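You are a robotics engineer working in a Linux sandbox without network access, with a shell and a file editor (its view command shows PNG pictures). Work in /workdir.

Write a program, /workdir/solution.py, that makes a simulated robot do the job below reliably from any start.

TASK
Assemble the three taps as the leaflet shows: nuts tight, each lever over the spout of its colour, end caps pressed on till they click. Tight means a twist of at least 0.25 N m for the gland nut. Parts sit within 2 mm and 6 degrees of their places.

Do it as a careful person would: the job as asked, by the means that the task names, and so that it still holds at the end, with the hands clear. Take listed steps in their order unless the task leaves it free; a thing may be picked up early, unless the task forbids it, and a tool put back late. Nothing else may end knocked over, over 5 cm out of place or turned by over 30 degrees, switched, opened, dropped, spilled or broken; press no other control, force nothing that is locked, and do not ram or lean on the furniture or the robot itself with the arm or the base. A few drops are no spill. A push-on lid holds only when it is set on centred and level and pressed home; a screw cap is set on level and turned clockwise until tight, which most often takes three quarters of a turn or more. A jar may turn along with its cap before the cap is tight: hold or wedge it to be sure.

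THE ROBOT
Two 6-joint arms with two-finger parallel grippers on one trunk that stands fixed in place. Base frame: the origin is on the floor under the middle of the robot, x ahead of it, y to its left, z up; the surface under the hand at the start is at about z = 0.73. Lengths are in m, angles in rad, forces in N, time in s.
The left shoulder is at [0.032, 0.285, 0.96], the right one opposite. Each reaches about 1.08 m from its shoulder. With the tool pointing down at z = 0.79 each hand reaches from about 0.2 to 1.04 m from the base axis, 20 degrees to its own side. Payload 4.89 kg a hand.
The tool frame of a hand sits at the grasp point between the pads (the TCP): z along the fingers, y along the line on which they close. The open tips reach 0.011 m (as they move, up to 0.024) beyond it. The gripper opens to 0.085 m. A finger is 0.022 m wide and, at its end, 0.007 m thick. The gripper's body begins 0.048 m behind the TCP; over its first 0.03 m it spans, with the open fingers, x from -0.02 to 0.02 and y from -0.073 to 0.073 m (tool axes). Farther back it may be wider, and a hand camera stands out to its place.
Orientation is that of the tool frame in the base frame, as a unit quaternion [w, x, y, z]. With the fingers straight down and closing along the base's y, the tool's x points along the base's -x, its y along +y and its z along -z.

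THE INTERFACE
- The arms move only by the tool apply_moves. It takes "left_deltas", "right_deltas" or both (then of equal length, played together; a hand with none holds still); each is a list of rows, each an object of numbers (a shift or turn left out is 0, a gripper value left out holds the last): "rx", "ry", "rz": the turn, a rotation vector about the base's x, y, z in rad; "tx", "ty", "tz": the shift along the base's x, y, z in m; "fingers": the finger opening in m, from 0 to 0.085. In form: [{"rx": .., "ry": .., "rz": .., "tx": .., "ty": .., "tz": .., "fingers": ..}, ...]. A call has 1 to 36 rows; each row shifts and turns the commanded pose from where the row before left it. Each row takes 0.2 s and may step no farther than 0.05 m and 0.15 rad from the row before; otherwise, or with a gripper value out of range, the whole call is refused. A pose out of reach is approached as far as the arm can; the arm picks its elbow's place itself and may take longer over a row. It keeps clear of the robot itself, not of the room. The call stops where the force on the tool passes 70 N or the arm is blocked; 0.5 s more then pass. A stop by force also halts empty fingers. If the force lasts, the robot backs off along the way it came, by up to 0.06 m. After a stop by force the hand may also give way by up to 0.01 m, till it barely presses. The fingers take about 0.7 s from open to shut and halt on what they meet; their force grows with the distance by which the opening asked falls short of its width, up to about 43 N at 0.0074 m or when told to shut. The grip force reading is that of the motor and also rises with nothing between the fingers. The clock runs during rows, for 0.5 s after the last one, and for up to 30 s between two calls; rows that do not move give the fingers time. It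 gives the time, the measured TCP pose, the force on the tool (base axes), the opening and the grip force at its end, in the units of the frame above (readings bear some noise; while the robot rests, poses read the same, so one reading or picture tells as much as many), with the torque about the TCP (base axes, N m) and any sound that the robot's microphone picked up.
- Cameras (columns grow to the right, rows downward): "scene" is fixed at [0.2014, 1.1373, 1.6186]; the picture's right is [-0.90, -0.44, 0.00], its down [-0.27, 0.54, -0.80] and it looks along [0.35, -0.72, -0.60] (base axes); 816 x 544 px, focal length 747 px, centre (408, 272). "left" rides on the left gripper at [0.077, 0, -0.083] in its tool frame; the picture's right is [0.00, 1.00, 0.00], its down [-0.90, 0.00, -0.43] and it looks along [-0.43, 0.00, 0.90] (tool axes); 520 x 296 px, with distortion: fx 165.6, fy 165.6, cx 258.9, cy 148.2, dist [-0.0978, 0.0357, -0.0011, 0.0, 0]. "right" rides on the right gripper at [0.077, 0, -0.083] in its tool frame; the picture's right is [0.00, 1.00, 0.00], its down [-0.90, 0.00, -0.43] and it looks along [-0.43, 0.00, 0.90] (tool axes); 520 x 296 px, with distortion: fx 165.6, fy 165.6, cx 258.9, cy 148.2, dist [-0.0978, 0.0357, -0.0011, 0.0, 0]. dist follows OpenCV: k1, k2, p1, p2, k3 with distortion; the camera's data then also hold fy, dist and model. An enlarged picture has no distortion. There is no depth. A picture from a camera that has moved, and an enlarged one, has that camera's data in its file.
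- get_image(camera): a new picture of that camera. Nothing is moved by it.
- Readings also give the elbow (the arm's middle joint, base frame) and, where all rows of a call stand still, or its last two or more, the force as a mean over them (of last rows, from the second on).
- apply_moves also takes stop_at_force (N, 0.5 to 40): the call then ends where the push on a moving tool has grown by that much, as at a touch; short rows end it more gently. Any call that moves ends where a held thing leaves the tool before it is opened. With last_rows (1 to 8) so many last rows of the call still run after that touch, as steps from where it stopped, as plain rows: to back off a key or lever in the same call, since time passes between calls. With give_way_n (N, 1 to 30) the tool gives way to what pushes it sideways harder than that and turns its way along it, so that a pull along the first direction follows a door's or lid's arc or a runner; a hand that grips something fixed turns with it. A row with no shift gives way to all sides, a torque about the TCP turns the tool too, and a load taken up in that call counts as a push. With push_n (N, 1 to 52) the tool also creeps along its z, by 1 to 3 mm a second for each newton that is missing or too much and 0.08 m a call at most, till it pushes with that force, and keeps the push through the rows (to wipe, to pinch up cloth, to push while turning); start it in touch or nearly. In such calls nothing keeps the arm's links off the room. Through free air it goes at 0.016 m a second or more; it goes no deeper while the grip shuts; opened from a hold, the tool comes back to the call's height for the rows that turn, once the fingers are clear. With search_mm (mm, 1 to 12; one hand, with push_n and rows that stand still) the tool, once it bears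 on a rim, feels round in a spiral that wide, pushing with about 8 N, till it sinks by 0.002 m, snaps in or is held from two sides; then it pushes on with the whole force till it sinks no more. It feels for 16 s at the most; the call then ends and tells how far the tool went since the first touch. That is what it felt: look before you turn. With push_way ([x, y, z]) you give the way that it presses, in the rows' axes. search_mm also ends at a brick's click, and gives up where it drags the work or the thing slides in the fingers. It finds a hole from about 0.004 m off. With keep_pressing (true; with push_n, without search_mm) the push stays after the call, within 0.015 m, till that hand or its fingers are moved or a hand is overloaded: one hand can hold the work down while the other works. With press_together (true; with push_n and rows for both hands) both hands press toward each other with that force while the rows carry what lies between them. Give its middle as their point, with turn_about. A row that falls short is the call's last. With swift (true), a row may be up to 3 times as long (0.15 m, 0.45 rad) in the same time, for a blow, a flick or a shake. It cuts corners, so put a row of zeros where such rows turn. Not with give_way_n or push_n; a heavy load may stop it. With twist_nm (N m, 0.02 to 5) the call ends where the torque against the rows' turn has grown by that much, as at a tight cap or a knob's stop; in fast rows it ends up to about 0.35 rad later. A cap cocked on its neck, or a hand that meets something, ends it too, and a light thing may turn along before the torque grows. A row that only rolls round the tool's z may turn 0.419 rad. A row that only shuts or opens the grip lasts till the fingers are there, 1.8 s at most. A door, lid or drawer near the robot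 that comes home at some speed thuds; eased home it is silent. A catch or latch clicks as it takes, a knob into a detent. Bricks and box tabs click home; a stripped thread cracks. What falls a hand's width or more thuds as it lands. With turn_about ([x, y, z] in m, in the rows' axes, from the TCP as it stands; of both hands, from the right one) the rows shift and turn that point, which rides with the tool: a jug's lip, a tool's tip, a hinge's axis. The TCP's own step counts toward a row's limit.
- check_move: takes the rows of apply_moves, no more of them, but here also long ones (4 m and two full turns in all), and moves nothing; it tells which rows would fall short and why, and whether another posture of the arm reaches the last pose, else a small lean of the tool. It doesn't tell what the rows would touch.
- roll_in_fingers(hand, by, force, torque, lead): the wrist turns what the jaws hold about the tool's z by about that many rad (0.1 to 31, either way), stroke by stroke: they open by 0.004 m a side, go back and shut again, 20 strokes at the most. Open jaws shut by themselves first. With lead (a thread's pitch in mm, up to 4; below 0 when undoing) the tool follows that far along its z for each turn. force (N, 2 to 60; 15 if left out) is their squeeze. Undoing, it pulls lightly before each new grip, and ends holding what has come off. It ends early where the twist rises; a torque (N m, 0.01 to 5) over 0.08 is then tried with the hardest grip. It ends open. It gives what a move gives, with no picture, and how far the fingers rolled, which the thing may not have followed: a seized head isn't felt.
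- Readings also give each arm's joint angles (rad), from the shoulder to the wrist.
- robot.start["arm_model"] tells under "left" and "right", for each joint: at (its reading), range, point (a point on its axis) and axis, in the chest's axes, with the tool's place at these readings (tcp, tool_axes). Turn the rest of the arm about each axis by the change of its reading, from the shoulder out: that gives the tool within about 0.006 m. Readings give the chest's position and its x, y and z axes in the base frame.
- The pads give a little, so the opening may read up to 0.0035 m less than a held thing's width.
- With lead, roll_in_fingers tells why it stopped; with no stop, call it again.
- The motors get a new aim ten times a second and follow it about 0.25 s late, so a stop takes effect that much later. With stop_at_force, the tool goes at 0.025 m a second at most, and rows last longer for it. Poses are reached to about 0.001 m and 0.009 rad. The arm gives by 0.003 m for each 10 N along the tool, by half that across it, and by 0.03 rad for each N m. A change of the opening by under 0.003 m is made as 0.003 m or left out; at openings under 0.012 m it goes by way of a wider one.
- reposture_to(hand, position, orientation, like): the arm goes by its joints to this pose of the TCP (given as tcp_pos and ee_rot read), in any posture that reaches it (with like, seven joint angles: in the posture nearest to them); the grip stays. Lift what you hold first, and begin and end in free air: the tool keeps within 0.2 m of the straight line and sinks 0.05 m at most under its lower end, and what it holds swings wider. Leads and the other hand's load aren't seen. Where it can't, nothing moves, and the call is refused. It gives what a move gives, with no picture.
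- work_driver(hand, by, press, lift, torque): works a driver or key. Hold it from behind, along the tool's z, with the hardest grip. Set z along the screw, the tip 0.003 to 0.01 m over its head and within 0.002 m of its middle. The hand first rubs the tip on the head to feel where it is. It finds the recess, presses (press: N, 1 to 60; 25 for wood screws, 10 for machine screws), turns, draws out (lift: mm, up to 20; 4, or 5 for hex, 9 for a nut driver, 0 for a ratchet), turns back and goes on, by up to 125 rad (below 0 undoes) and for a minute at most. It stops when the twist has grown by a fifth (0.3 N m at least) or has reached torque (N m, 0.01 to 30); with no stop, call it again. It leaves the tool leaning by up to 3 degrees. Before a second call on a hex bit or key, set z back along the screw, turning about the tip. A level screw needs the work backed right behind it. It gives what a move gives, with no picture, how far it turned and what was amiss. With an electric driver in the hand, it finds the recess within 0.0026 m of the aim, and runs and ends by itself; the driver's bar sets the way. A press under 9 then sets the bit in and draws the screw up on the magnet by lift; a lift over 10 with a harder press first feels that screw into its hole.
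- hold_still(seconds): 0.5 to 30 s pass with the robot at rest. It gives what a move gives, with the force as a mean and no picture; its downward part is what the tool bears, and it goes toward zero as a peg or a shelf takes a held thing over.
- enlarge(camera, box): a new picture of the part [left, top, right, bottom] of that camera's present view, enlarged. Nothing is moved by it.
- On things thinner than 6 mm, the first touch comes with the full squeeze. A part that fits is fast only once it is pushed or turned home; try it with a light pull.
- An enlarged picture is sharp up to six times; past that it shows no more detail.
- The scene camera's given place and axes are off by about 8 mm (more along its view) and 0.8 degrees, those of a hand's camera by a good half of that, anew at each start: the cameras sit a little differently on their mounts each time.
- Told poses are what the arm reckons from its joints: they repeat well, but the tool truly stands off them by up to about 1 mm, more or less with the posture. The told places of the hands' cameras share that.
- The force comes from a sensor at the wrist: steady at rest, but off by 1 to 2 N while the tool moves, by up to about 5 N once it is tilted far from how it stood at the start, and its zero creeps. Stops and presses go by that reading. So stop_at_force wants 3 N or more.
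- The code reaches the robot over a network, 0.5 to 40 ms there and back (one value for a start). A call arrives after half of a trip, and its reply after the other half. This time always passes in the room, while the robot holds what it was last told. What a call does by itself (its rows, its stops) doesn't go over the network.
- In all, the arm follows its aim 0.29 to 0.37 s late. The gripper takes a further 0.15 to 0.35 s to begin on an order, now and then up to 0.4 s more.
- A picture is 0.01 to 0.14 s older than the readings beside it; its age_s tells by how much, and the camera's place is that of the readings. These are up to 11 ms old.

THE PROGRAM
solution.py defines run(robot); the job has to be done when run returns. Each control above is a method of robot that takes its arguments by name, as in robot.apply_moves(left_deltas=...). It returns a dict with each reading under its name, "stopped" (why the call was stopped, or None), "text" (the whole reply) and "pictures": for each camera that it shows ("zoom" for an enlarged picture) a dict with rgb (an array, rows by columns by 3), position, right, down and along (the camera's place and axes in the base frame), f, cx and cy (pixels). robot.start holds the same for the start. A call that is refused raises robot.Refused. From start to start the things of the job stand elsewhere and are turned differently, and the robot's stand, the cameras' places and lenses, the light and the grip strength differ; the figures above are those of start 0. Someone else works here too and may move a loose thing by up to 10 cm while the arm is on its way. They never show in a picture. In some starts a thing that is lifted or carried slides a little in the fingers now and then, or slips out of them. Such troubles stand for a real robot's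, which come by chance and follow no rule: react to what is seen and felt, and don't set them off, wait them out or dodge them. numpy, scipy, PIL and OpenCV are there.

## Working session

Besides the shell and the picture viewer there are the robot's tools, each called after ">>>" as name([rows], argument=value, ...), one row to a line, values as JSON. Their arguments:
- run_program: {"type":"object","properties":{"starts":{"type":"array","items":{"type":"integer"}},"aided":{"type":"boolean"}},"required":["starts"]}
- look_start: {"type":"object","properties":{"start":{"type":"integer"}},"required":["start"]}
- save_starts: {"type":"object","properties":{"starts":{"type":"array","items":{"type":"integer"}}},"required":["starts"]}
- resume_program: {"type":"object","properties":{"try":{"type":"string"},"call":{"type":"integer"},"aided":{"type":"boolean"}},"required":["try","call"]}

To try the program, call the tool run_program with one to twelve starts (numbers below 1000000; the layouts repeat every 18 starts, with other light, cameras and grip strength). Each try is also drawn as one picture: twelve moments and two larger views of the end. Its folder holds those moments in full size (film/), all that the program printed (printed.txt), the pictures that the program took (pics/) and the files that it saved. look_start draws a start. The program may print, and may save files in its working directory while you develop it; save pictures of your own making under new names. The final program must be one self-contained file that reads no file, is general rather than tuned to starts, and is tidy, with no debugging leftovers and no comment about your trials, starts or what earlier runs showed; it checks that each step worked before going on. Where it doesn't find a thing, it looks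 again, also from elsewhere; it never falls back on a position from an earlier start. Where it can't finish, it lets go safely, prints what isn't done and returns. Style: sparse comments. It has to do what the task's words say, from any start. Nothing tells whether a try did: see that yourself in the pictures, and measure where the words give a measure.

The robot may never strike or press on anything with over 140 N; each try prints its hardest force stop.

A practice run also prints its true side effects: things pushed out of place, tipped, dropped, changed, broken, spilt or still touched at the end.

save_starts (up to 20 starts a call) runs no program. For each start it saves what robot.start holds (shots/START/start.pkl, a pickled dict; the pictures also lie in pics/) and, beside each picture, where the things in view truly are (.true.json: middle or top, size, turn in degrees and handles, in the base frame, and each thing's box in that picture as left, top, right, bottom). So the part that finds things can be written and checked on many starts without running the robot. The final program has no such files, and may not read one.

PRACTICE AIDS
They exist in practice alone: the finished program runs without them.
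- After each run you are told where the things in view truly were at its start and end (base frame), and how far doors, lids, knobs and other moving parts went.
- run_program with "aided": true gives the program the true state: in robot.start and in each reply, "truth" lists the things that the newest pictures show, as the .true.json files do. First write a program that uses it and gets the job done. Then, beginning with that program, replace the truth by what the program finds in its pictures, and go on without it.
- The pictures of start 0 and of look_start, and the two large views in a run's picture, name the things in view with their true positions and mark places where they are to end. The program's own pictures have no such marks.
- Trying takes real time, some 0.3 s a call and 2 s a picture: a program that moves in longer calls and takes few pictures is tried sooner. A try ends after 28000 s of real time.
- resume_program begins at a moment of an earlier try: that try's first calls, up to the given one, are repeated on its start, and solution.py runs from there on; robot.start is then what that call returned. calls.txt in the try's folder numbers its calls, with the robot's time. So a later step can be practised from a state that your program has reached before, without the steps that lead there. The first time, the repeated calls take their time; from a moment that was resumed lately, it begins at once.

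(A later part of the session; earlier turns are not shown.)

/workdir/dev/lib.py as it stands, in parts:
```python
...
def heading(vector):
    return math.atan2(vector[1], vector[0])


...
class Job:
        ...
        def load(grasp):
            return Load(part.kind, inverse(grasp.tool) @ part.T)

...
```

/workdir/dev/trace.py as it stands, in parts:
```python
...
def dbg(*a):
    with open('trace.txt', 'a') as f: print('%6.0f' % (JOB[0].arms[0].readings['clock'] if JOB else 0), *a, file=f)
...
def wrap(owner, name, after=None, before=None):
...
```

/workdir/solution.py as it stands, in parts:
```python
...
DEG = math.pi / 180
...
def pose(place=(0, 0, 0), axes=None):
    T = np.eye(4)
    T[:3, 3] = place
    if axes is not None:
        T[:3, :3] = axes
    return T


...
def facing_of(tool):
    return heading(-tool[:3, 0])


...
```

```bash
cd /workdir && sed -n 300,350p src/60_job.py; grep -n "def fittings" -A32 src/50_bench.py; sed -n 1,140p src/35_parts.py
```

```text
        kind, held = arm.load
        self.bench.fallen.add(kind)
        arm.call("hold_still", seconds=1)
        if arm.grips():
            arm.go(arm.within_reach(shifted(arm.tool, max(0, RIM_TOP + 0.14 - arm.tool[2, 3]) * UP)), stride=0.01)
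            spots = free_spots(self.bench, self.worker, kind, arm.tool[:3, 3])
            tool = self.placing(arm, arm.load, spots, UPRIGHT)
            if tool is None:
                spot = min(spots[:100], key=lambda spot: max(apart(arm.base, spot), 0.8))
                tool = pose(spot + 0.03 * UP, downward(arm.outward(spot)))
                tool = shifted(tool, np.linalg.norm(held[:3, 3]) * UP)
            with contextlib.suppress(Trouble):
                self.travel(arm, arm.within_reach(shifted(tool, 0.045 * UP)))
                arm.touch(-0.1 * UP, 4)
        place = arm.tool[:3, 3]
        self.let_go(arm, max(arm.opening, arm.load.width) + 0.013, arm.tool @ pose(-0.06 * UP))
        return place

    def plan(self, part, index):
        """How to take the part; one that cannot go straight to the tap is first set down nearer, or righted."""
        def load(grasp):
            return Load(part.kind, inverse(grasp.tool) @ part.T)

        if part.tilt < 45 * DEG:
            tap = self.bench.taps[index]
            direct = [(grasp.cost + 0.2 * self.worker.askew(tool), grasp)
                      for grasp in itertools.islice(grasps(self.worker, part, self.bench, square=True), 6)
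                      for tool in itertools.islice(fittings(self.worker, load(grasp), tap), 1)]
            if direct:
                return Errand(self.worker, min(direct, key=lambda option: option[0])[1], None, UPRIGHT)
        choices = [(arm, grasp) for arm in (self.worker, self.helper) if apart(arm.base, part.middle) < 1.12
                   for grasp in itertools.islice(grasps(arm, part, self.bench), 30)]
        choices.sort(key=lambda choice: choice[1].cost)
        spots = free_spots(self.bench, self.worker, part.kind, part.middle, part)
        for tilt, (arm, grasp) in itertools.product(TILTS, choices):
            if tilt < part.tilt + 45 * DEG and abs(tilt - abs(grasp.pitch)) < 56 * DEG:
                tool = self.placing(arm, load(grasp), spots, tilt)
                if tool is not None:
                    return Errand(arm, grasp, tool, tilt)
        if part.score > 0.78 and self.bench.mat.floor(part.middle) == PLATE_TOP:
            for arm in (self.worker, self.helper):
                for touch, end in drags(arm, part, spots, self.bench):
                    return Errand(arm, touch, end, None)
        return None

    def drag(self, part, errand):
        """Draws the part over the smooth plate, under the shut fingertips."""
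        arm, start = errand.arm, errand.grasp.tool
        self.travel(arm, above(errand.grasp, part), 0)
        if not arm.go(shifted(start, 0.005 * UP), stride=0.004, stop_at_force=5):
            arm.touch(-0.015 * UP, 4)
270:def fittings(arm, load, tap):
271-    """Poses of the tool that hold the part at the entry to the tap, the handiest first."""
272-    count = {LEVERS: 1, CARTRIDGES: 2}.get(load.kind, 12)
273-    tools = [tap @ pose(entry(load.kind) * UP, axes) @ inverse(load.T) for axes in headings(np.eye(3), count)]
274-    return filter(arm.reaches, sorted(tools, key=arm.askew))
275-
276-
277-def free_spots(bench, worker, kind, near, but=None):
278-    """Places on the mat or just before it, with room round them and in the worker's easy reach; the best first."""
279-    mat, cloud = bench.mat, Room(bench, but).cloud
280-    xs, ys = (np.arange(0.05 - half, half - 0.045, 0.02) for half in mat.half)
281-    spots = carry(mat.T, np.r_[sheet(xs, ys, 0), sheet(-mat.half[0] - [0.06, 0.09], ys, TABLE - MAT_TOP)])
282-    room = KDTree(cloud[:, :2]).query(spots[:, :2])[0] - kind.size
283-    distance = np.linalg.norm((spots - worker.base)[:, :2], axis=1)
284-    cost = np.linalg.norm((spots - near)[:, :2], axis=1) + 0.5 * (mat.beyond(spots) > 0)
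285-    cost += 6 * np.maximum(0.08 - room, 0) + np.maximum(distance - 0.72, 0)
286-    usable = (room > 0.025) & (distance > 0.42) & (distance < 0.84)
287-    return spots[usable][cost[usable].argsort()]
288-
289-
290-def placings(arm, load, spot, bench, worker, tilt):
291-    """Poses of the tool that set the part down there; if sideways, with its top toward the worker."""
292-    kind, room = load.kind, Room(bench)
293-    outward, flat = worker.outward(spot), tilt != SIDEWAYS
294-    if flat:
295-        turns = [frame(along(arm.outward(spot) + angle * DEG), math.cos(tilt) * UP)
296-                 for angle in (90, -90, 60, 120, -60, -120, 30, 150, -30, -150, 0, 180)]
297-    else:
298-        turns = [frame(side * along(outward + angle + math.pi / 2), -along(outward + angle))
299-                 for angle in (0, 0.5, -0.5) for side in SIGNS]
300-    tools = []
301-    for relief in (0, 0.3, 0.55) if flat and kind is not CARTRIDGES else (0,):  # a flat part falls level by itself
302-        some = []


# ---------------------------------------------------------------- the parts

TABLE, MAT_TOP, PLATE_TOP, RIM_TOP = 0.730, 0.7375, 0.7497, 0.8253
PITCH = 0.095
FLIP = turn([math.pi, 0, 0])
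ON_SIDE = turn([0, math.pi / 2, 0])


def leanings(*angles):
    return [np.eye(3)] + [turn(angle * DEG * along(k * 45 * DEG)) for angle in angles for k in range(8)]


def headings(axes, count, span=2 * math.pi):
    return [spin(k * span / count) @ axes for k in range(count)]


class Kind:
    """A sort of part, measured in mm.

    width and waist: where the pads hold it; seat: its foot's height over the rim once it is fitted;
    usual: the agreement of a good fit; face: points that show its colour;
    rests and upsets: the common ways for it to lie, and those after a fall.
    """

    def __init__(self, name, shape, width, waist, seat, usual, face, rests=None, upsets=None):
        self.name, self.shape, self.usual, self.keyed = name, shape, usual, rests is not None
        self.width, self.waist, self.seat, self.face = width * MM, np.array(waist) * MM, seat * MM, np.array(face) * MM
        self.rests = leanings(25) if rests is None else rests
        self.upsets = [FLIP] + headings(ON_SIDE, 16) if upsets is None else upsets
        self.height = shape.points[:, 2].max()
        self.girth = max(self.width, 2 * shape.tubes[:, 1].max(initial=0))
        self.middle = (shape.points.min(0) + shape.points.max(0)) / 2
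        self.size = np.linalg.norm(shape.points - self.middle, axis=1).max()

    def hold(self, T):
        """The width between the pads and the point midway between them, for a pose T in the tool's axes."""
        if self.shape is LEVER and abs(T[1, 1]) > 0.7:
            return 0.0655, np.array([0, -0.01935, self.waist.mean()])
        return self.width, self.waist.mean() * UP


KINDS = CARTRIDGES, RINGS, NUTS, COLLARS, LEVERS, CAPS = (
    Kind("cartridge", CARTRIDGE, 15.8, (28.5, 50), -27.3, 0.52, [(0, 0, z) for z in range(44, 64, 3)],
         headings(np.eye(3), 4, math.pi) + headings(turn([0, 92 * DEG, 0]) @ spin(60 * DEG), 48), []),
    Kind("sealing ring", RING, 28.5, (0, 7.5), 0, 0.74, arc(12, 7.6), upsets=headings(ON_SIDE, 8, math.pi)),
    Kind("gland nut", NUT, 43, (1, 19), -7, 0.8, arc(15, 19.8)),
    Kind("collar", COLLAR, 38, (0, 8), 12.5, 0.7, arc(11.7, 11)),
    Kind("lever", LEVER, 27, (0, 13), 24.7, 0.78, [(x, y, 4) for x in (-5.5, 0, 5.5) for y in range(-45, 10, 5)],
         headings(np.eye(3), 48), headings(ON_SIDE, 48)),
    Kind("end cap", CAP, 19.4, (0, 9), 38.5, 0.9, arc(4, 10.8), upsets=[FLIP]))
STACKS = list(itertools.accumulate(KINDS, lambda stack, kind: stack.under(kind.shape, kind.seat), initial=HOUSING))


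class Part:
    """A loose part as the views show it."""

    def __init__(self, kind, T, views):
        self.kind, self.T = kind, T
        self.score = agreement(kind.shape, T, views) / kind.usual
        rolling = self.sideways and not kind.keyed
        face = colours(views, self.core() + 0.45 * kind.width * UP if rolling else carry(T, kind.face))
        around = colours(views, self.middle + arc(kind.size / MM + 6, 0) * MM)
        self.tint = tint(np.median(face, 0))
        self.shade = np.median(face.max(1)) / np.median(around.max(1))
        self.mottle = np.percentile(np.abs(tint(face) - self.tint).sum(1), 60)
        self.warmth = max(np.percentile(warmth(face), [20, 80]), key=abs)

    @property
    def middle(self):
        return carry(self.T, self.kind.middle)

    @property
    def tilt(self):
        return between(self.T[:3, 2], UP)

    @property
    def sideways(self):
        return abs(self.T[2, 2]) < 0.5

    @property
    def colour(self):
        return "orange" if self.warmth > 0.19 else "blue" if self.warmth < -0.17 else "white"

    def looks_right(self):
        brass, green, sure = brassy(self.tint), greenish(self.tint, 0.06), self.score > 0.85
        if self.kind is LEVERS:
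            return (self.mottle < 0.15 or sure) and not green
        if self.kind in (CARTRIDGES, NUTS):
            return brass
        if self.kind is COLLARS and sure or self.kind is CAPS and self.sideways and self.score > 0.75:
            return not brass  # chrome may mirror the mat
        return not brass and not green and (self.kind is not RINGS or self.shade < 0.8)

    def core(self):
        ends = [[0, 0, 0.007], [0, -0.045, 0.007]] if self.kind is LEVERS else [[0, 0, 0], [0, 0, self.kind.height]]
        return carry(self.T, np.linspace(*ends, 8))

    def shown_by(self, views):
        core = self.core()
        return [view for view in views
                if view.shows(view.pixel(core), 45).all() and unhidden(core, view.eye, view.hiders).all()]

    def overlaps(self, other):
        gaps = np.linalg.norm(self.core()[:, None, :2] - other.core()[:, :2], axis=2)
        return gaps.min() < 0.35 * (self.kind.girth + other.kind.girth)


def colours(views, points):
    return np.vstack([view.sample(view.pixel(points)[None])[0] for view in views]) + 2


def shine(view, middle):
    """How much brighter the top of a cap on its side is than all round it."""
    top = np.percentile(colours([view], middle + np.vstack([arc(r, 6) for r in (1, 3, 5, 7)]) * MM).max(1), 95)
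    return (top - np.percentile(colours([view], middle + arc(19, -6) * MM).max(1), 85)) / (top + 10)


def tint(colour):
    """The shares of red, green and blue."""
    return colour / colour.sum(-1, keepdims=True)


def warmth(colour):
    return tint(colour) @ [1, 0, -1]


def greenish(colour, by=0.045):
    return tint(colour)[..., 1] - tint(colour)[..., ::2].max(-1) > by


def brassy(colour):
    return (warmth(colour) > 0.1) & (tint(colour) @ [0, 1, -1] > 0.06)


# ---------------------------------------------------------------- searching from above

STEP = 1.4 * MM
```

```bash
cd /workdir && cat src/30_shapes.py; cat dev/trace.py dev/mkresume.py dev/build.sh
```

```text
# ---------------------------------------------------------------- the things' shapes (given in mm)

class Shape:
    """Edges to look for, and the solids that can hide them.

    tubes: (inner radius, outer radius, z0, z1); blocks: (x0, x1, y0, y1, z0, z1);
    lines: polylines; walls: (radius, z0, z1), whose outline depends on the view.
    """

    def __init__(self, tubes=(), blocks=(), lines=(), walls=()):
        self.tubes = np.array(tubes, float).reshape(-1, 4) * MM
        self.blocks = np.array(blocks, float).reshape(-1, 3, 2) * MM
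        self.walls = np.array(walls, float).reshape(-1, 3) * MM
        self.points, self.ways = np.zeros((2, 0, 3))
        for line in lines:
            for a, b in itertools.pairwise(np.array(line, float)):
                length = np.linalg.norm(b - a)
                count = max(1, round(length))
                shares = (np.arange(count)[:, None] + 0.5) / count
                self.points = np.r_[self.points, (a + shares * (b - a)) * MM]
                self.ways = np.r_[self.ways, [(b - a) / length] * count]
        self.least = max(20, len(self.points) // 4)

    def under(self, other, z):
        """This shape with another one standing on it, its foot at height z."""
        both = Shape()
        both.tubes = np.r_[self.tubes, other.tubes + [0, 0, z, z]]
        both.blocks = np.r_[self.blocks, other.blocks + z * UP[:, None]]
        both.walls = np.r_[self.walls, other.walls + [0, z, z]]
        both.points, both.ways = np.r_[self.points, other.points + z * UP], np.r_[self.ways, other.ways]
        both.least = other.least
        return both

    def handicap(self, T):
        """An upturned nut or collar shows fewer edges and is the easier fit, so it has to fit clearly better."""
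        return 0.86 if T[2, 2] < -0.5 and self is not CAP else 1.0

    def hides(self, points, eye):
        """Whether the solids lie between each point and the eye, all in the shape's axes."""
        rays = eye - points
        rays /= np.linalg.norm(rays, axis=1)[:, None]
        hidden = np.zeros(len(points), bool)
        skin = 0.25 * MM
        with np.errstate(divide="ignore", invalid="ignore"):
            for block in self.blocks:
                ends = np.sort((block + [skin, -skin] - points[..., None]) / rays[..., None], 2)
                hidden |= np.maximum(ends[..., 0].max(1), 0) < ends[..., 1].min(1)
            flat = (rays[:, :2] ** 2).sum(1)
            nearest = -(points[:, :2] * rays[:, :2]).sum(1) / flat
            for inner, outer, z0, z1 in self.tubes:
                ends = np.sort((np.array([z0 + skin, z1 - skin]) - points[:, 2:]) / rays[:, 2:], 1)
                ends[:, 0] = np.maximum(ends[:, 0], 0)
                ranges = np.c_[ends, np.clip(nearest, ends[:, 0], ends[:, 1])]
                radii = np.linalg.norm(points[:, None, :2] + ranges[..., None] * rays[:, None, :2], axis=2)
                hidden |= (ends[:, 0] < ends[:, 1]) & (radii.min(1) < outer - skin) & (radii.max(1) > inner + skin)
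        return hidden

    def edges(self, T, eye):
        eye = carry(inverse(T), eye)
        points, ways = [self.points], [self.ways]
        for radius, z0, z1 in self.walls:
            if math.hypot(*eye[:2]) > 1.5 * radius:
                heights = np.arange(z0 + MM / 2, z1, MM)[:, None]
                for side in (-1, 1):
                    angle = heading(eye) + side * math.acos(radius / math.hypot(*eye[:2]))
                    points.append(radius * along(angle) + heights * UP)
                    ways.append(np.tile(UP, (len(heights), 1)))
        points, ways = np.vstack(points), np.vstack(ways)
        seen = ~self.hides(points, eye)
        return carry(T, points[seen]), ways[seen] @ T[:3, :3].T


def arc(radius, z, first=0.0, last=360.0, centre=(0, 0)):
    angles = np.radians(np.linspace(first, last, 2 + round(abs(last - first) * DEG * radius)))
    return np.c_[centre[0] + radius * np.cos(angles), centre[1] + radius * np.sin(angles), np.full_like(angles, z)]


def rectangle(x0, x1, y0, y1, z):
    return [(x0, y0, z), (x1, y0, z), (x1, y1, z), (x0, y1, z), (x0, y0, z)]


def lever_outline(z):
    half = np.r_[[(0, 13.4, z)], arc(6.1, z, 90, 0, (7.3, 7.3)), arc(2.8, z, 0, -90, (10.6, -10.7)),
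                 [(7.5, -13.5, z)], arc(5.5, z, 0, -90, (2, -46.6)), [(0, -52.1, z)]]
    return [half, half * [-1, 1, 1]]


SIGNS = (-1, 1)
SPINDLE = ([arc(7.9, 50), arc(7.1, 51.3), rectangle(-3.8, 3.8, -3.8, 3.8, 64.9), arc(2, 72.7)]
           + [[(3.8 * a, 3.8 * b, 51.3), (3.8 * a, 3.8 * b, 64.9)] for a in SIGNS for b in SIGNS])
LUGS = ([[(12 * a, -2.3, z), (15.6 * a, -2.3, z), (15.6 * a, 2.3, z), (12 * a, 2.3, z)]
         for a in SIGNS for z in (21.5, 25.7)]
        + [[(15.6 * a, 2.3 * b, 21.5), (15.6 * a, 2.3 * b, 25.7)] for a in SIGNS for b in SIGNS])
RING_EDGES = [arc(14.5, 0.4), arc(14.5, 7.3), arc(9.6, 7.8), arc(8.7, 6.7), arc(8.7, 0.8)]

# Each part has its origin in the middle of its foot; the lever's is under its socket, with the handle along -y.
CARTRIDGE = Shape(tubes=[(0, 11.8, 0, 26.2), (0, 7.9, 26, 50.5), (0, 2.8, 64.5, 72.4)],
                  blocks=[(-3.8, 3.8, -3.8, 3.8, 50, 64.9), (-15.6, 15.6, -2.3, 2.3, 21.5, 25.7)],
                  lines=[arc(11.8, 0), arc(11.8, 26.2), arc(7.9, 26.3)] + SPINDLE + LUGS,
                  walls=[(11.8, 0, 26), (7.9, 26.5, 50), (2.8, 65, 71)])
RING = Shape(tubes=[(8.9, 14.5, 0, 7.6)], walls=[(14.5, 0.5, 7)], lines=RING_EDGES)
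NUT = Shape(tubes=[(8.9, 21.2, 16.5, 20), (17, 21.4, 0, 17)], walls=[(21.7, 0.5, 17)],
            lines=[arc(21.1, 19.8), arc(8.9, 19.8), arc(21.6, 0.4), arc(17, 0)])
COLLAR = Shape(tubes=[(8.6, 19, 0, 8), (8.6, 14.9, 7, 11)], walls=[(19, 0.5, 7.5)],
               lines=[arc(8.6, 11), arc(14.9, 11), arc(19, 7.9), arc(19, 0), arc(8.8, 0)])
LEVER = Shape(blocks=[(-13.4, 13.4, -10.7, 7.3, 0, 13.3), (-11.4, 11.4, -13, 11.4, 0, 13.3),
                      (-7.5, 7.5, -46.6, 13.4, 0, 13.3), (-5.5, 5.5, -51, 0, 0, 13.3)],
              lines=lever_outline(0.3) + lever_outline(13.3))
CAP = Shape(tubes=[(0, 9.5, 0, 9.2), (0, 8, 9, 10.8)], walls=[(9.6, 0.5, 9)],
            lines=[arc(8, 10.8), arc(9.6, 9.2), arc(9.3, 0), arc(4.05, 0)])
# A housing's origin is in the middle of its rim, with the slots along x and the spout along -y.
HOUSING = Shape(tubes=[(13.75, 16.5, -13, 0), (12.6, 19, -60, -13)],
                lines=[arc(r, 0, a + 16, a + 164) for r in (16.5, 13.75) for a in (0, 180)])
# The bar's origin is that of its middle housing; its blocks are the plate, pipe, brackets, housings and spouts.
BAR = Shape(blocks=[(-165, 165, -75, 44, -88, -75.6), (-172, 172, -14, 14, -88, -50)]
            + [(x - 8, x + 8, -22, 22, -88, -42) for x in (-140, 140)]
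            + [(x - 19, x + 19, -19, 19, -88, -13) for x in (-95, 0, 95)]
            + [(x - 10, x + 10, -70, 0, -70, -28) for x in (-95, 0, 95)])
PLATE = BAR.blocks[0]


def oval_ring(width):
    """The ring, squeezed to this width along y."""
    return Shape(tubes=[(8.9, 13, 0, 7.6)], lines=[edge * [1, width / 0.029, 1] for edge in RING_EDGES])


# ---- dev tracing
import pickle, time, traceback
np.set_printoptions(precision=1, suppress=True, linewidth=200, legacy='1.25')
LOG = []; JOB = []; T0 = time.time()
def dbg(*a):
    with open('trace.txt', 'a') as f: print('%6.0f' % (JOB[0].arms[0].readings['clock'] if JOB else 0), *a, file=f)
def keep(tag, shape, T, views):
    with open('log.pkl', 'ab') as f:
        pickle.dump((tag, shape.__dict__, T, [{**v.__dict__, 'smooth': None, 'fields': {}, 'rgb': v.rgb.astype(np.uint8), 'hiders': [(h.__dict__, p) for h, p in v.hiders]} for v in views]), f)
def pp(p): return '%s %s tilt%.0f yaw%.0f s%.2f w%.2f sh%.2f' % (p.kind.name, p.middle * 1000, p.tilt / DEG, heading(p.T[:3, 0]) / DEG, p.score, p.warmth, p.shade)
def wrap(owner, name, after=None, before=None):
    f = owner[name] if isinstance(owner, dict) else getattr(owner, name)
    def g(*a, **k):
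        if before: before(*a, **k)
        r = f(*a, **k)
        if after: after(r, *a, **k)
        return r
    if isinstance(owner, dict): owner[name] = g
    else: setattr(owner, name, g)
G = globals(); LAST = {}
wrap(G, 'locate', lambda r, shape, guesses, views, *a: LAST.update(r=r, shape=shape, guess=guesses[0], views=views))
def last(tag):
    keep(tag, LAST['shape'], LAST['r'][0], LAST['views']); o = inverse(LAST['guess']) @ LAST['r'][0]
    return 'off %s rot %s score %.2f' % (o[:3, 3] * 1000, turn_vector(o) / DEG, LAST['r'][1])
wrap(Job, '__init__', lambda r, s, robot: JOB.append(s))
wrap(Job, 'calibrate', lambda r, s, arm, marks: dbg('calibrated', arm.side, arm.mount * 1000, r.ravel() * 1000))
def _notes(r, s, views):
    dbg('parts:', len(s.parts), 'mat', s.mat.T[:2, 3] * 1000, s.mat.half * 2000, 'leaflet', np.array(s.leaflet_span) * 1000)
    for p in sorted(s.parts, key=lambda p: KINDS.index(p.kind)): dbg('    ', pp(p))
wrap(Bench, 'note_parts', _notes)
wrap(Bench, 'find_bar', lambda r, s, views: dbg('find_bar', r, s.taps and (s.bar[:3, 3] * 1000, round(heading(s.bar[:3, 0]) / DEG, 1))))
wrap(Bench, 'read_colours', lambda r, s, views: dbg('colours', s.colours, s.bands(np.array([T[:3, 3] for T in s.taps]), views) * 100, s.bands(np.array([T[:3, 3] for T in s.taps])[::-1], views) * 100, 'taps', np.array([T[:3, 3] for T in s.taps]).ravel() * 1000))
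def _measure(r, part, views, bench):
    T = r.T if r else LAST['r'][0]; keep('measure ' + part.kind.name + ('' if r else ' FAIL'), part.kind.shape, T, views)
    dbg('  measured', pp(r or Part(part.kind, T, views)), [round(float(agreement(part.kind.shape, T, [v])), 2) for v in views], 'moved %.1f' % (apart(T[:3, 3], part.T[:3, 3]) * 1000), '' if r else 'FAIL')
wrap(G, 'measure', _measure)
def _held(r, kind, held, opening, view):
    keep('held ' + kind.name, oval_ring(opening) if kind is RINGS else kind.shape, view.tool @ r[0], [view])
    dbg('  held', r[0][:3, 3] * 1000, 'd', (r[0] - held)[:3, 3] * 1000, 'tilt %.1f' % (between(r[0][:3, 2], -UP) / DEG), 'score %.2f' % r[1])
wrap(G, 'measure_held', _held)
wrap(Job, 'mount', before=lambda s, i, p: dbg('MOUNT', KINDS[s.bench.stages[i]].name, i, 'perched' if p else '', 'real %.0f cpu %.0f' % (time.time() - T0, time.process_time())))
wrap(Job, 'pick', before=lambda s, arm, part, g, *a: dbg('  pick', arm.side, 'facing %.0f pitch %.0f open %.0f cost %.2f' % (facing_of(g.tool) / DEG, g.pitch / DEG, g.opening * 1000, g.cost)))
wrap(Job, 'set_down', lambda r, s, arm, tool, *a: dbg('  set down', arm.side, pp(s.bench.parts[-1])))
wrap(Job, 'sight_tap', lambda r, s, i, tool: dbg('  tap', r, last('tap')))
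def _on_tap(r, s, i, views):
    for v in views: v.hiders.append((STACKS[s.bench.stages[i]], s.bench.taps[i]))
    k = KINDS[s.bench.stages[i]]; T = r.T if r else LAST['r'][0]; keep('seated ' + k.name + ('' if r else ' FAIL'), k.shape, T, views)
    o = inverse(s.bench.taps[i] @ pose(k.seat * UP)) @ T
    dbg('  seated' if r else '  seated FAIL', len(views), 'off', o[:3, 3] * 1000, 'rot', turn_vector(o) / DEG, 's%.2f' % Part(k, T, views).score, 'through %.2f' % LAST.pop('through', -9))
wrap(G, 'showing_through', lambda r, *a: LAST.update(through=r))
wrap(Job, 'on_tap', _on_tap)
wrap(Job, 'recover', before=lambda s, t, *a: dbg('TROUBLE', repr(t), '' if isinstance(t, Trouble) else ''.join(traceback.format_exception(t))))
wrap(Job, 'slide_bar', lambda r, s, shift: dbg('slid bar', shift * 1000, s.bench.bar[:3, 3] * 1000))
wrap(Job, 'carry_low', lambda r, s, arm, goal: dbg('  low', arm.tool[:3, 3] * 1000, 'short %.0f' % (apart(arm.tool[:3, 3], goal[:3, 3]) * 1000)))
wrap(Job, 'unload', lambda r, s, arm: dbg('  unloaded', r * 1000))
wrap(Job, 'search', before=lambda s, p, a: dbg('SEARCH', p * 1000, a))
wrap(Job, 'finish', before=lambda s: dbg('FINISH', s.bench.stages, 'real %.0f cpu %.0f' % (time.time() - T0, time.process_time())))
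_survey = Job.survey
def survey_(s):
    dbg('SURVEY', s.surveys)
    try: _survey(s)
    except Exception as e: dbg('SURVEY FAILED', ''.join(traceback.format_exception(e))); raise
Job.survey = survey_
def _call(r, arm, control, **k):
    opts = {a: b for a, b in k.items() if not a.endswith('deltas') and a != 'hand'}
    rows = k.get(arm.side + '_deltas', [])
    extra = [l for l in r['text'].split('\n') if l and not l.startswith(('left_', 'right_', 'chest', 'clock', 'left joints', 'right joints'))]
    if opts or extra or (len(rows) == 1 and list(rows[0]) == ['fingers']):
        s = JOB[0]; foot = ''
        if arm.load and s.bench.taps:
            p = (arm.tool @ arm.load.T)[:3, 3]; t = min(s.bench.taps, key=lambda T: apart(T[:3, 3], p))
            foot = 'foot %s' % ((p - t[:3, 3]) * 1000) if apart(t[:3, 3], p) < 0.02 else 'z %.1f' % (p[2] * 1000)
        else: foot = 'tcp %s' % (arm.tool[:3, 3] * 1000)
        opts.pop('push_way', None)
        dbg('   ', opts or (rows[0] if len(rows) == 1 else 'move'), foot, 'F', arm.reading('wrist_force'), 'o %.1f g %.0f' % (arm.opening * 1000, arm.reading('gripper_force')), [e.replace('the force on the tool changed by as much as was asked; the commanded pose now lies on the row\'s line, as far along as the tool got', 'touch')[:150] for e in extra] or '')
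wrap(Arm, 'call', _call)
wrap(Job, 'drag', lambda r, s, part, e: dbg('  dragged', pp(r)), before=lambda s, part, e: dbg('  DRAG', e.arm.side, pp(part), 'z', e.grasp.tool[:3, 2] * 100, 'facing %.0f' % (facing_of(e.grasp.tool) / DEG), 'shift', (e.release - e.grasp.tool)[:3, 3] * 1000))
"""mkresume.py RUN 'stages' [x y ...]: builds solution.py that goes on from a resumed moment (dev only)"""
import sys,re,subprocess
run,stages=sys.argv[1:3]; pts=[float(x) for x in sys.argv[3:]]
tr=open(f'/workdir/runs/{run}/trace.txt').read()
num=lambda s:[float(x)*1e-3 for x in s.split()]
m={}
for side,a,b in re.findall(r'calibrated (\w+) \[(.*?)\] \[(.*?)\]',tr): m[side]=(num(a),num(b))
mat=re.findall(r'mat \[(.*?)\] \[(.*?)\] leaflet \[(.*?)\]',tr)[-1]
col=re.findall(r"(?:find_bar True|colours) .*?(\['.*?'\])",tr)[0]
tp=re.findall(r"colours .* taps \[(.*?)\]",tr)
if tp and 'slid bar' not in tr: m['left']=(m['left'][0],num(tp[0]))
open('/tmp/resume.py','w').write(f'''

def run(robot):
    mat = Mat(np.array([[0, 0], [1, 1], [0, 1.]])); mat.T = pose([*{num(mat[0])}, MAT_TOP]); mat.half = np.array({num(mat[1])}) / 2
    G['rough_mat'] = lambda p: mat
    robot.start['pictures']['scene'] = None
    for cam in ('left', 'right'): robot.start['pictures'][cam] = robot.get_image(camera=cam)['pictures'][cam]
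    job = Job(robot); b = job.bench
    b.leaflet_span = {num(mat[2])}; b.colours = {col}; b.stages = {stages}
    b.set_taps(np.reshape({m['left'][1]}, (3, 3)))
    for arm, mount in zip(job.arms, ({m['left'][0]}, {m['right'][0]})):
        arm.mount[:] = mount; arm.calibrated = True; arm.parked = arm.tool[0, 3] < 0.45
    b.fallen = {{KINDS[min(b.stages)]}}; job.surveys = 1
    pts = np.reshape({pts}, (-1, 2))
    def survey():
        del job.survey
        for p in pts: job.search(np.r_[p, MAT_TOP], 0)
        if not len(pts): job.survey()
    job.survey = survey
    try: job.assemble()
    finally: job.finish()
''')
subprocess.run(['/workdir/dev/build.sh','dev/trace.py','/tmp/resume.py'])
#!/bin/bash
# build.sh [extra dev files...] : concatenates src (+ extras) into solution.py
cd /workdir; cat src/*.py > dev/lib.py; cat dev/lib.py "$@" > solution.py; python3 -m py_compile solution.py
```

```bash
cd /workdir && ls runs/033_start284 runs | tail -60; grep -n -A22 "MOUNT lever" runs/033_start284/trace.txt | head -120; awk '$0 ~ /1[12][0-9][0-9]\./' runs/033_start284/calls.txt | sed -n 1,80p
```

```text
026_start201
026_start202
026_start203
026_start204
026_start205
026_start206
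026_start207
026_start209
026_start210
026_start213
027_start216
027_start217
027_start219
027_start220
027_start222
027_start224
027_start226
027_start227
027_start229
027_start230
027_start232
027_start233
028_start219
029_start219
030_start219
031_start219
032_start240
032_start241
032_start242
032_start243
032_start245
032_start246
032_start249
032_start251
032_start254
032_start255
032_start256
032_start257
033_start270
033_start271
033_start272
033_start273
033_start276
033_start279
033_start280
033_start283
033_start284
033_start285
033_start286
033_start287

runs/033_start284:
calls.txt
film
film.png
log.pkl
pics
printed.txt
solution.py
trace.txt
269:  1190 MOUNT lever 0  real 1605 cpu 155
270-  1195   measured lever [757.3 -98.2 743.7] tilt0 yaw-89 s1.04 w-0.08 sh2.02 [0.75, 0.87] moved 1.4 
271-  1195   pick left facing 1 pitch 0 open 40 cost 0.06
272-  1200     {'stop_at_force': 5} tcp [776.6 -97.6 762.2] F [-0.3 -0.4  0.9] o 40.0 g 0 
273-  1201     {'fingers': 0.0} tcp [776.7 -97.6 762.4] F [-0.3  0.1  1.3] o 27.2 g 22 
274-  1202     {'stop_at_force': 12} z 748.2 F [-0.6  0.3  0. ] o 27.2 g 22 
275-  1204   held [ 0.4  1.5 25.9] d [0.3 1.5 0.4] tilt 0.1 score 0.78
276-  1207   low [780.1 -18.3 803.8] short 310
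277-  1212   tap True off [ 0.1 -0.2 -0.1] rot [ 0.  -0.  -0.2] score 0.79
278-  1212   held [ 0.3  1.5 26.2] d [-0.1 -0.   0.3] tilt 0.1 score 0.76
279-  1218     {'stop_at_force': 5.0} foot [ 0.4  0.1 36.2] F [1.4 0.  1.4] o 27.2 g 22 ['stopped in row 8 (left hand): touch']
280-  1219     {'push_n': 8} foot [ 0.7  0.3 29.9] F [3.4 1.6 2.6] o 27.2 g 22 
281-  1221     {'push_n': 8} foot [ 0.6  0.1 24.4] F [2.1 1.3 3.4] o 27.2 g 21 
282-  1223     {'push_n': 8} foot [ 0.6  0.  24.4] F [0.7 1.3 8.1] o 27.2 g 22 
283-  1224     {'fingers': 0.04} foot [ 0.6  0.1 24.4] F [ 0.5 -0.4  0.6] o 40.0 g 0 
284-  1226   seated 1 off [ 0.3 -0.1  1.7] rot [ 1.6  0.7 -4.3] s1.02 through 0.06
285:  1226 MOUNT lever 1  real 1644 cpu 157
286-  1242   measured lever [ 718.5 -213.4  745.4] tilt0 yaw157 s1.17 w0.52 sh1.93 [0.91, 0.91] moved 0.4 
287-  1242   pick right facing 67 pitch 0 open 40 cost 0.12
288-  1247     {'stop_at_force': 5} tcp [ 711.2 -231.2  763.9] F [-0.5 -0.5  0.8] o 39.6 g 0 
289-  1248     {'fingers': 0.0} tcp [ 711.3 -231.2  763.8] F [-0.4 -0.2  0.9] o 26.8 g 22 
290-  1250     {'stop_at_force': 12} z 750.4 F [-1.  -1.2  0.3] o 26.8 g 22 
291-  1251   held [ 0.2  1.3 25.7] d [-0.   1.3  0.6] tilt 0.1 score 0.87
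292-  1256   held [ 0.   1.2 26. ] d [-0.2 -0.   0.2] tilt 0.2 score 0.83
293-  1259     {'stop_at_force': 4} z 738.2 F [-0.6 -0.6  1.3] o 26.8 g 22 ['stopped in row 5 (right hand): touch']
294-  1260     {'fingers': 0.04} z 738.1 F [-0.5 -0.6  1.2] o 40.0 g 0 
295-  1262   set down right lever [635.1  87.3 744. ] tilt0 yaw131 s1.00 w0.38 sh1.95
296-  1279   measured lever [634.4  86.  743.7] tilt0 yaw131 s1.10 w0.37 sh2.09 [0.86, 0.85] moved 1.5 
297-  1279   pick left facing -139 pitch 0 open 40 cost 0.19
298-  1284     {'stop_at_force': 5} tcp [620.   72.6 762.7] F [ 0.5 -0.2  0.5] o 40.0 g 0 
299-  1285     {'fingers': 0.0} tcp [620.1  72.6 762.9] F [-0.3 -0.5  0.9] o 27.2 g 22 
300-  1286     {'stop_at_force': 12} z 748.4 F [-0.4  0.5  0.6] o 27.2 g 22 
301-  1288   held [ 0.5  1.6 26.4] d [0.1 1.6 0.4] tilt 0.8 score 0.81
302-  1293   low [683.2 118.6 803.3] short 135
303-  1298   tap True off [-0.1 -0.5 -0.1] rot [ 0.  -0.  -0.2] score 0.81
304-  1298   held [-0.2  1.5 28. ] d [-0.7 -0.   1.7] tilt 4.1 score 0.73
305-  1307     {'stop_at_force': 5.0} foot [ 0.6  0.5 23.3] F [0.  0.2 1.5] o 26.8 g 21 ['stopped in row 12 (left hand): touch']
306-  1309     {'push_n': 8} foot [ 0.7  0.5 23.3] F [-1.2  0.5  9. ] o 26.8 g 22 
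307-  1311     {'fingers': 0.04} foot [ 0.6  0.4 23.3] F [0.2 0.3 1. ] o 40.0 g 0 
--
309:  1312 MOUNT lever 2  real 1716 cpu 162
310-  1318   measured lever [756.7 -18.1 742.7] tilt0 yaw-89 s1.09 w-0.42 sh1.85 [0.85, 0.85] moved 0.6 
311-  1318   pick left facing 1 pitch 0 open 34 cost 0.66
312-  1324     {'stop_at_force': 5} tcp [776.5 -17.4 762.1] F [ 0.2 -0.3  1.1] o 34.0 g 0 
313-  1325     {'fingers': 0.0} tcp [776.4 -17.4 762.5] F [-0.2  0.2  1.8] o 27.2 g 22 
314-  1326     {'stop_at_force': 12} z 747.3 F [ 0.5  0.6 -0.2] o 27.2 g 22 
315-  1328   held [ 0.9  1.5 26.3] d [ 0.4  1.5 -0.3] tilt 0.5 score 0.75
316-  1328   low [775.9 -17.9 800.2] short 120
317-  1332   tap True off [-0.1 -0.6 -0.1] rot [ 0.  -0.  -0.2] score 0.80
318-  1332   held [ 1.   1.5 26.4] d [ 0. -0.  0.] tilt 0.8 score 0.74
319-  1339     {'stop_at_force': 5.0} foot [ 0.7  0.3 35.3] F [ 0.8 -0.4  0.3] o 26.8 g 22 ['stopped in row 8 (left hand): touch']
320-  1341     {'push_n': 8} foot [ 1.   0.3 26.9] F [ 2.5 -2.7  1.8] o 26.8 g 22 
321-  1342     {'push_n': 8} foot [ 0.7  0.2 23.6] F [ 2.4 -1.2  7.1] o 26.8 g 22 
322-  1344     {'push_n': 8} foot [ 0.7  0.2 23.6] F [ 2.3 -0.7  6.8] o 26.8 g 22 
323-  1345     {'fingers': 0.04} foot [ 0.8  0.2 23.7] F [-0.1 -0.1  1.2] o 40.0 g 0 
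324-  1347   seated 1 off [0.  0.4 0.6] rot [ 1.2  0.2 -1.6] s0.95 through 0.06
325-  1347 MOUNT end cap 0  real 1750 cpu 164
326-  1352   measured end cap [671.8  -3.4 742.2] tilt0 yaw0 s0.76 w-0.14 sh2.07 [0.69, 0.68] moved 0.3 
327-  1352   pick left facing -45 pitch 0 open 32 cost 0.02
328-  1357     {'stop_at_force': 5} tcp [671.3  -3.  762.6] F [ 0.4 -0.4  1.5] o 32.0 g 0 
329-  1358     {'fingers': 0.0} tcp [671.3  -3.  762.6] F [ 0.1 -0.2  1.2] o 18.8 g 22 
330-  1359     {'stop_at_force': 12} z 749.0 F [ 0.  -0.7  0.2] o 18.8 g 22 
331-  1361   held [-1.5  1.5 25.6] d [-0.9  1.5 -0.2] tilt 0.1 score 0.75
420 1107.2 s apply_moves
421 1108.4 s apply_moves
422 1110.2 s apply_moves
423 1116.6 s apply_moves
424 1116.7 s enlarge
425 1118.1 s apply_moves
426 1118.2 s enlarge
427 1124.2 s apply_moves
428 1127.1 s apply_moves
429 1128.9 s apply_moves
430 1130.3 s apply_moves
431 1132.0 s apply_moves
432 1132.0 s enlarge
433 1137.7 s apply_moves
434 1137.7 s enlarge
435 1139.5 s apply_moves
436 1141.1 s apply_moves
437 1142.5 s apply_moves
438 1144.0 s apply_moves
439 1144.0 s enlarge
440 1150.2 s apply_moves
441 1152.0 s apply_moves
442 1153.3 s apply_moves
443 1159.6 s apply_moves
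444 1159.6 s enlarge
445 1161.1 s apply_moves
446 1161.1 s enlarge
447 1163.0 s apply_moves
448 1165.6 s apply_moves
449 1167.4 s apply_moves
450 1168.9 s apply_moves
451 1170.3 s apply_moves
452 1170.4 s enlarge
453 1175.2 s apply_moves
454 1175.2 s enlarge
455 1175.4 s enlarge
456 1176.9 s apply_moves
457 1178.2 s apply_moves
458 1179.2 s apply_moves
459 1180.3 s apply_moves
460 1181.3 s apply_moves
461 1185.1 s apply_moves
462 1186.8 s apply_moves
463 1188.7 s apply_moves
464 1190.3 s apply_moves
465 1190.3 s enlarge
466 1193.9 s apply_moves
467 1193.9 s enlarge
468 1195.4 s apply_moves
469 1195.4 s enlarge
470 1197.2 s apply_moves
471 1199.8 s apply_moves
472 1201.0 s apply_moves
473 1202.5 s apply_moves
474 1203.9 s apply_moves
475 1204.0 s enlarge
476 1206.6 s apply_moves
477 1212.3 s apply_moves
478 1212.3 s enlarge
479 1212.5 s enlarge
480 1214.5 s apply_moves
481 1215.7 s apply_moves
482 1217.8 s apply_moves
483 1219.4 s apply_moves
484 1221.0 s apply_moves
485 1222.7 s apply_moves
486 1224.3 s apply_moves
487 1226.0 s apply_moves
488 1226.0 s enlarge
489 1231.5 s apply_moves
490 1232.7 s apply_moves
491 1234.6 s apply_moves
492 1240.2 s apply_moves
493 1240.3 s enlarge
494 1241.7 s apply_moves
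495 1241.8 s enlarge
496 1244.5 s apply_moves
497 1247.1 s apply_moves
498 1248.3 s apply_moves
499 1249.8 s apply_moves
```

```bash
cd /workdir && cp solution.py /tmp/solution_033.py && cat > /tmp/exp.py <<'EOF'

def run(robot):
    np.set_printoptions(precision=3, suppress=True, linewidth=200)
    def rep(r, tag):
        w,x,y,z = r['left_ee_rot']; R = Rotation.from_quat([x,y,z,w]).as_matrix()
        print(tag, 'facing %.2f' % (facing_of(pose([0,0,0],R))/DEG), 'M', np.array(r['left_moment']), 'F', np.array(r['left_wrist_force']), r['stopped'] if 'stopped' in r else '')
    def truth(tag):
        r = robot.get_image(camera='left')
        for t in r.get('truth', []):
            if abs(t['middle'][2] if 'middle' in t else 0) > 0.8: print('   ', tag, t)
    rep(robot.start, 'start')
    r = robot.hold_still(seconds=0.5); rep(r, 'still')
    truth('t0')
    for k in range(10):
        r = robot.apply_moves(left_deltas=[{'rz': 1*DEG}, {}, {}]); rep(r, 'ccw %d' % (k+1))
        if k in (2, 4, 6, 9): truth('t%d' % (k+1))
        if abs(r['left_moment'][2]) > 0.3: break
    for k in range(6):
        r = robot.apply_moves(left_deltas=[{'rz': -1*DEG}, {}, {}]); rep(r, 'cw %d' % (k+1))
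    truth('back')
    r = robot.apply_moves(left_deltas=[{'fingers': 0.04}]); rep(r, 'open')
    r = robot.apply_moves(left_deltas=[{'tz': 0.02}]*3); rep(r, 'up')
    truth('end')
EOF
dev/build.sh /tmp/exp.py
```

```text
(no output)
```

>>> resume_program(try="033_start284", call=485, aided=true)

```text
start 284: the program ran to its end; ended at 1247 s after 26 calls; force stops 0; side effects: none; picture: runs/034_start284/film.png
truly, at the start (base frame, m): tap bar middle [0.779, 0.196, 0.782], turned -89.0 degrees; tap cartridge middle [0.699, 0.388, 0.774], turned 170.0 degrees; sealing ring middle [0.872, 0.348, 0.742], turned 7.0 degrees; chrome collar middle [0.901, 0.208, 0.743], turned 11.0 degrees; white lever middle [0.758, -0.099, 0.745], turned -89.0 degrees; tap cartridge middle [0.893, 0.418, 0.774], turned 86.0 degrees; sealing ring middle [0.82, 0.48, 0.742], turned -151.0 degrees; chrome collar middle [0.94, -0.147, 0.743], turned 82.0 degrees; orange lever middle [0.718, -0.215, 0.745], turned 157.0 degrees; tap cartridge middle [0.928, 0.514, 0.774], turned 149.0 degrees; sealing ring middle [0.73, 0.472, 0.742], turned -37.0 degrees; chrome collar middle [0.801, -0.199, 0.743], turned -122.0 degrees; blue lever middle [0.757, -0.02, 0.745], turned -89.0 degrees; gland nut middle [0.682, 0.195, 0.748], turned 3.0 degrees; end cap middle [0.672, -0.004, 0.743], turned -103.0 degrees; gland nut middle [0.618, 0.66, 0.747], turned 99.0 degrees
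truly, at the end (base frame, m): tap bar middle [0.778, 0.196, 0.782], turned -89.0 degrees; tap cartridge middle [0.792, 0.291, 0.836], turned 88.0 degrees; chrome collar middle [0.792, 0.291, 0.843], turned 42.0 degrees; white lever middle [0.773, 0.29, 0.857], turned -87.0 degrees; tap cartridge middle [0.793, 0.196, 0.836], turned 86.0 degrees; chrome collar middle [0.793, 0.101, 0.843], turned 140.0 degrees; orange lever middle [0.718, -0.215, 0.745], turned 157.0 degrees; tap cartridge middle [0.794, 0.101, 0.836], turned 87.0 degrees; chrome collar middle [0.793, 0.196, 0.843], turned -95.0 degrees; blue lever middle [0.757, -0.02, 0.745], turned -89.0 degrees; gland nut middle [0.793, 0.196, 0.828], turned -37.0 degrees; end cap middle [0.672, -0.004, 0.743], turned -103.0 degrees; gland nut middle [0.794, 0.101, 0.828], turned -74.0 degrees; end cap middle [0.652, -0.101, 0.743], turned -89.0 degrees; gland nut middle [0.792, 0.291, 0.828], turned 2.0 degrees; end cap middle [0.665, -0.224, 0.743], turned -103.0 degrees
start facing -0.34 M [ 0.13 -0.06 -0.03] F [0.7 1.3 8.1] None
still facing -0.34 M [ 0.1  -0.06 -0.02] F [0.8 1.5 7.3] None
ccw 1 facing 0.69 M [ 0.09 -0.1  -0.03] F [0.7 1.6 7.9] None
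ccw 2 facing 1.72 M [ 0.1  -0.13 -0.01] F [0.6 1.8 8.6] None
ccw 3 facing 2.75 M [ 0.1  -0.05 -0.02] F [1.2 1.4 8.1] None
ccw 4 facing 3.78 M [ 0.03 -0.06 -0.01] F [0.9 2.3 8. ] None
ccw 5 facing 4.81 M [ 0.01  0.05 -0.05] F [1.8 2.  7.8] None
ccw 6 facing 5.73 M [ 0.1   0.06 -0.07] F [1.7 1.7 7.5] None
ccw 7 facing 6.65 M [ 0.14  0.01 -0.12] F [1.6 1.6 7.9] None
ccw 8 facing 7.57 M [ 0.08  0.   -0.13] F [1.2 2.  7.7] None
ccw 9 facing 8.60 M [ 0.19 -0.01 -0.17] F [1.  1.2 7.9] None
ccw 10 facing 9.76 M [ 0.12  0.05 -0.2 ] F [1.6 1.9 7.9] None
cw 1 facing 8.83 M [ 0.1   0.05 -0.14] F [1.6 1.7 7.5] None
cw 2 facing 7.68 M [ 0.21 -0.04 -0.1 ] F [1.1 1.  7.1] None
cw 3 facing 7.11 M [ 0.15 -0.03 -0.07] F [1.1 1.1 8.3] None
cw 4 facing 6.07 M [ 0.12 -0.03 -0.03] F [1.1 1.6 8.1] None
cw 5 facing 5.16 M [0.16 0.   0.  ] F [1.3 1.  7.9] None
cw 6 facing 4.01 M [ 0.14 -0.02 -0.01] F [0.9 1.3 7.4] None
open facing 4.01 M [0.05 0.04 0.  ] F [ 0.4 -0.3 -0.1] None
up facing 4.01 M [ 0.01 -0.06 -0.02] F [-0.2  0.1  0.5] None
```

```bash
cd /workdir && ls shots | head -3; d=$(ls shots | head -1); ls shots/$d/pics; python3 - <<'EOF'
import json,glob
f=sorted(glob.glob('/workdir/shots/*/pics/*scene*.true.json'))[0]
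j=json.load(open(f)); print(type(j)); print(str(j)[:900])
EOF
grep -n "def measure_held" -A28 src/*.py; grep -n "def centred" -A16 src/*.py; grep -n "^def home\|^def entry" -A4 src/*.py
```

```text
0
1
10
000_left.json
000_left.png
000_left.true.json
000_right.json
000_right.png
000_right.true.json
000_scene.json
000_scene.png
000_scene.true.json
<class 'dict'>
{'time_s': 0.0, 'things': [{'name': 'tap bar', 'centre': [0.739, 0.136, 0.782], 'size': [0.33, 0.12, 0.088], 'yaw': -70.0, 'tilt': 0, 'foot_top_z': [0.738, 0.826], 'box': [342, 207, 425, 334]}, {'name': 'tap cartridge', 'centre': [0.778, 0.352, 0.774], 'size': [0.032, 0.024, 0.072], 'yaw': 159.0, 'tilt': 0, 'foot_top_z': [0.738, 0.81], 'box': [302, 309, 317, 346]}, {'name': 'sealing ring', 'centre': [0.889, 0.269, 0.742], 'size': [0.028, 0.028, 0.008], 'yaw': 49.0, 'tilt': 0, 'foot_top_z': [0.738, 0.746], 'box': [274, 288, 290, 301]}, {'name': 'chrome collar', 'centre': [0.75, -0.073, 0.743], 'size': [0.037, 0.037, 0.011], 'yaw': -93.0, 'tilt': 0, 'foot_top_z': [0.738, 0.749], 'box': [418, 213, 436, 226]}, {'name': 'white lever', 'centre': [0.715, -0.173, 0.745], 'size': [0.027, 0.066, 0.014], 'yaw': -80.0, 'tilt': 0, 'foot_top_z': [0.738, 0.751], 'box': [445, 192, 476, 205]}, {'name': '
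src/35_parts.py:368:def measure_held(kind, held, opening, view):
src/35_parts.py-369-    """The held part's pose in the tool's axes and its agreement; it may have slid or swung since."""
src/35_parts.py-370-    shape, tool = oval_ring(opening) if kind is RINGS else kind.shape, view.tool
src/35_parts.py-371-    play = [0.01, 0.01, 0.0008, 0.02, 0.02, 0.05]
src/35_parts.py-372-    fits = [locate(shape, [tool @ held], [view], reach, play) for reach in (0, 0.002, 0.008)]
src/35_parts.py-373-    T, score = max(fits, key=lambda fit: fit[1])
src/35_parts.py-374-    waist = carry(held, kind.hold(held)[1])
src/35_parts.py-375-    others = [tool @ shifted(turned(held, turn([0, swing * DEG, 0]), waist), slip * MM * UP)
src/35_parts.py-376-              for swing in (0, 5, -5, 10, -10, 17, -17, 26, -26) for slip in (0, 2.5, -2.5, 5, 8)]
src/35_parts.py-377-    other, other_score = locate(shape, others[1:], [view], 0.012, play, 6)
src/35_parts.py-378-    if other_score > score + 0.04:
src/35_parts.py-379-        T, score = other, other_score
src/35_parts.py-380-    return inverse(tool) @ T, score
src/35_parts.py-381-
src/35_parts.py-382-
src/35_parts.py-383-def rough_mat(picture):
src/35_parts.py-384-    """The mat as the scene camera shows it."""
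src/35_parts.py-385-    plan = Plan(View(picture, np.zeros(6)))
src/35_parts.py-386-    plan.grid = np.dstack(np.meshgrid(np.arange(0.3, 1.25, STEP), np.arange(-0.95, 0.95, STEP)))
src/35_parts.py-387-    return Mat(plan.green())
src/35_parts.py:356:def centred(kind, T):
src/35_parts.py-357-    """A part's pose in the tool's axes, once the pads have drawn it square between them."""
src/35_parts.py-358-    waist = carry(T, kind.hold(T)[1])
src/35_parts.py-359-    T = turned(T, aligning(T[:3, 2], T[:3, 2] * [1, 0, 1]), waist)
src/35_parts.py-360-    if kind is LEVERS:
src/35_parts.py-361-        across = T[:3, np.abs(T[1, :2]).argmax()]
src/35_parts.py-362-        T = turned(T, aligning(across, across * [0, 1, 0]), waist)
src/35_parts.py-363-    elif not kind.keyed:
src/35_parts.py-364-        T = pose(T[:3, 3], frame(np.array([0.0, 1.0, 0.0]), T[:3, 2]))
src/35_parts.py-365-    return shifted(T, [0, -waist[1], 0])
src/35_parts.py-366-
src/35_parts.py-367-
src/35_parts.py-368-def measure_held(kind, held, opening, view):
src/35_parts.py-369-    """The held part's pose in the tool's axes and its agreement; it may have slid or swung since."""
src/35_parts.py-370-    shape, tool = oval_ring(opening) if kind is RINGS else kind.shape, view.tool
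src/35_parts.py-371-    play = [0.01, 0.01, 0.0008, 0.02, 0.02, 0.05]
src/35_parts.py-372-    fits = [locate(shape, [tool @ held], [view], reach, play) for reach in (0, 0.002, 0.008)]
src/50_bench.py:260:def entry(kind):
src/50_bench.py-261-    """The height over the rim from which the part's foot is lowered by feel."""
src/50_bench.py-262-    return 0.005 if kind is CARTRIDGES else 0.050
src/50_bench.py-263-
src/50_bench.py-264-
src/50_bench.py:265:def home(kind):
src/50_bench.py-266-    """The height over the rim under which the part's foot has arrived, but for screwing or pressing."""
src/50_bench.py-267-    return kind.seat + {NUTS: 0.008, CAPS: 0.004}.get(kind, 0.0028)
src/50_bench.py-268-
src/50_bench.py-269-
```

```bash
cd /workdir && cat > dev/truthlog.py <<'EOF'

def _tl(arm, tag):
    r = arm.robot.get_image(camera='scene')
    t = r.get('truth') or []
    if isinstance(t, dict): t = t['things']
    dbg('  TRUTH', tag, 'facing %.1f' % (facing_of(arm.tool) / DEG), [(x['name'][:9], x['centre'][1], x['yaw']) for x in t if x['centre'][2] > 0.8 and ('lever' in x['name'] or 'cartr' in x['name'])])
wrap(Job, 'let_go', lambda r, s, arm, *a: _tl(arm, 'after let go'), before=lambda s, arm, *a: _tl(arm, 'before let go'))
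wrap(Job, 'sink', before=lambda s, i: (_tl(s.worker, 'before sink'), dbg('  believed yaw %.1f tap %.1f' % (heading((s.worker.tool @ s.worker.load.T)[:3, 0]) / DEG, heading(s.bench.taps[i][:3, 0]) / DEG))))
wrap(Job, 'press_cap', lambda r, s, i: _tl(s.worker, 'after press'), before=lambda s, i: _tl(s.worker, 'before press'))
EOF
python3 dev/mkresume.py 033_start284 '[4,4,4]' 0.74 -0.15 0.70 -0.05 && dev/build.sh dev/trace.py dev/truthlog.py /tmp/resume.py
```

```text
(no output)
```

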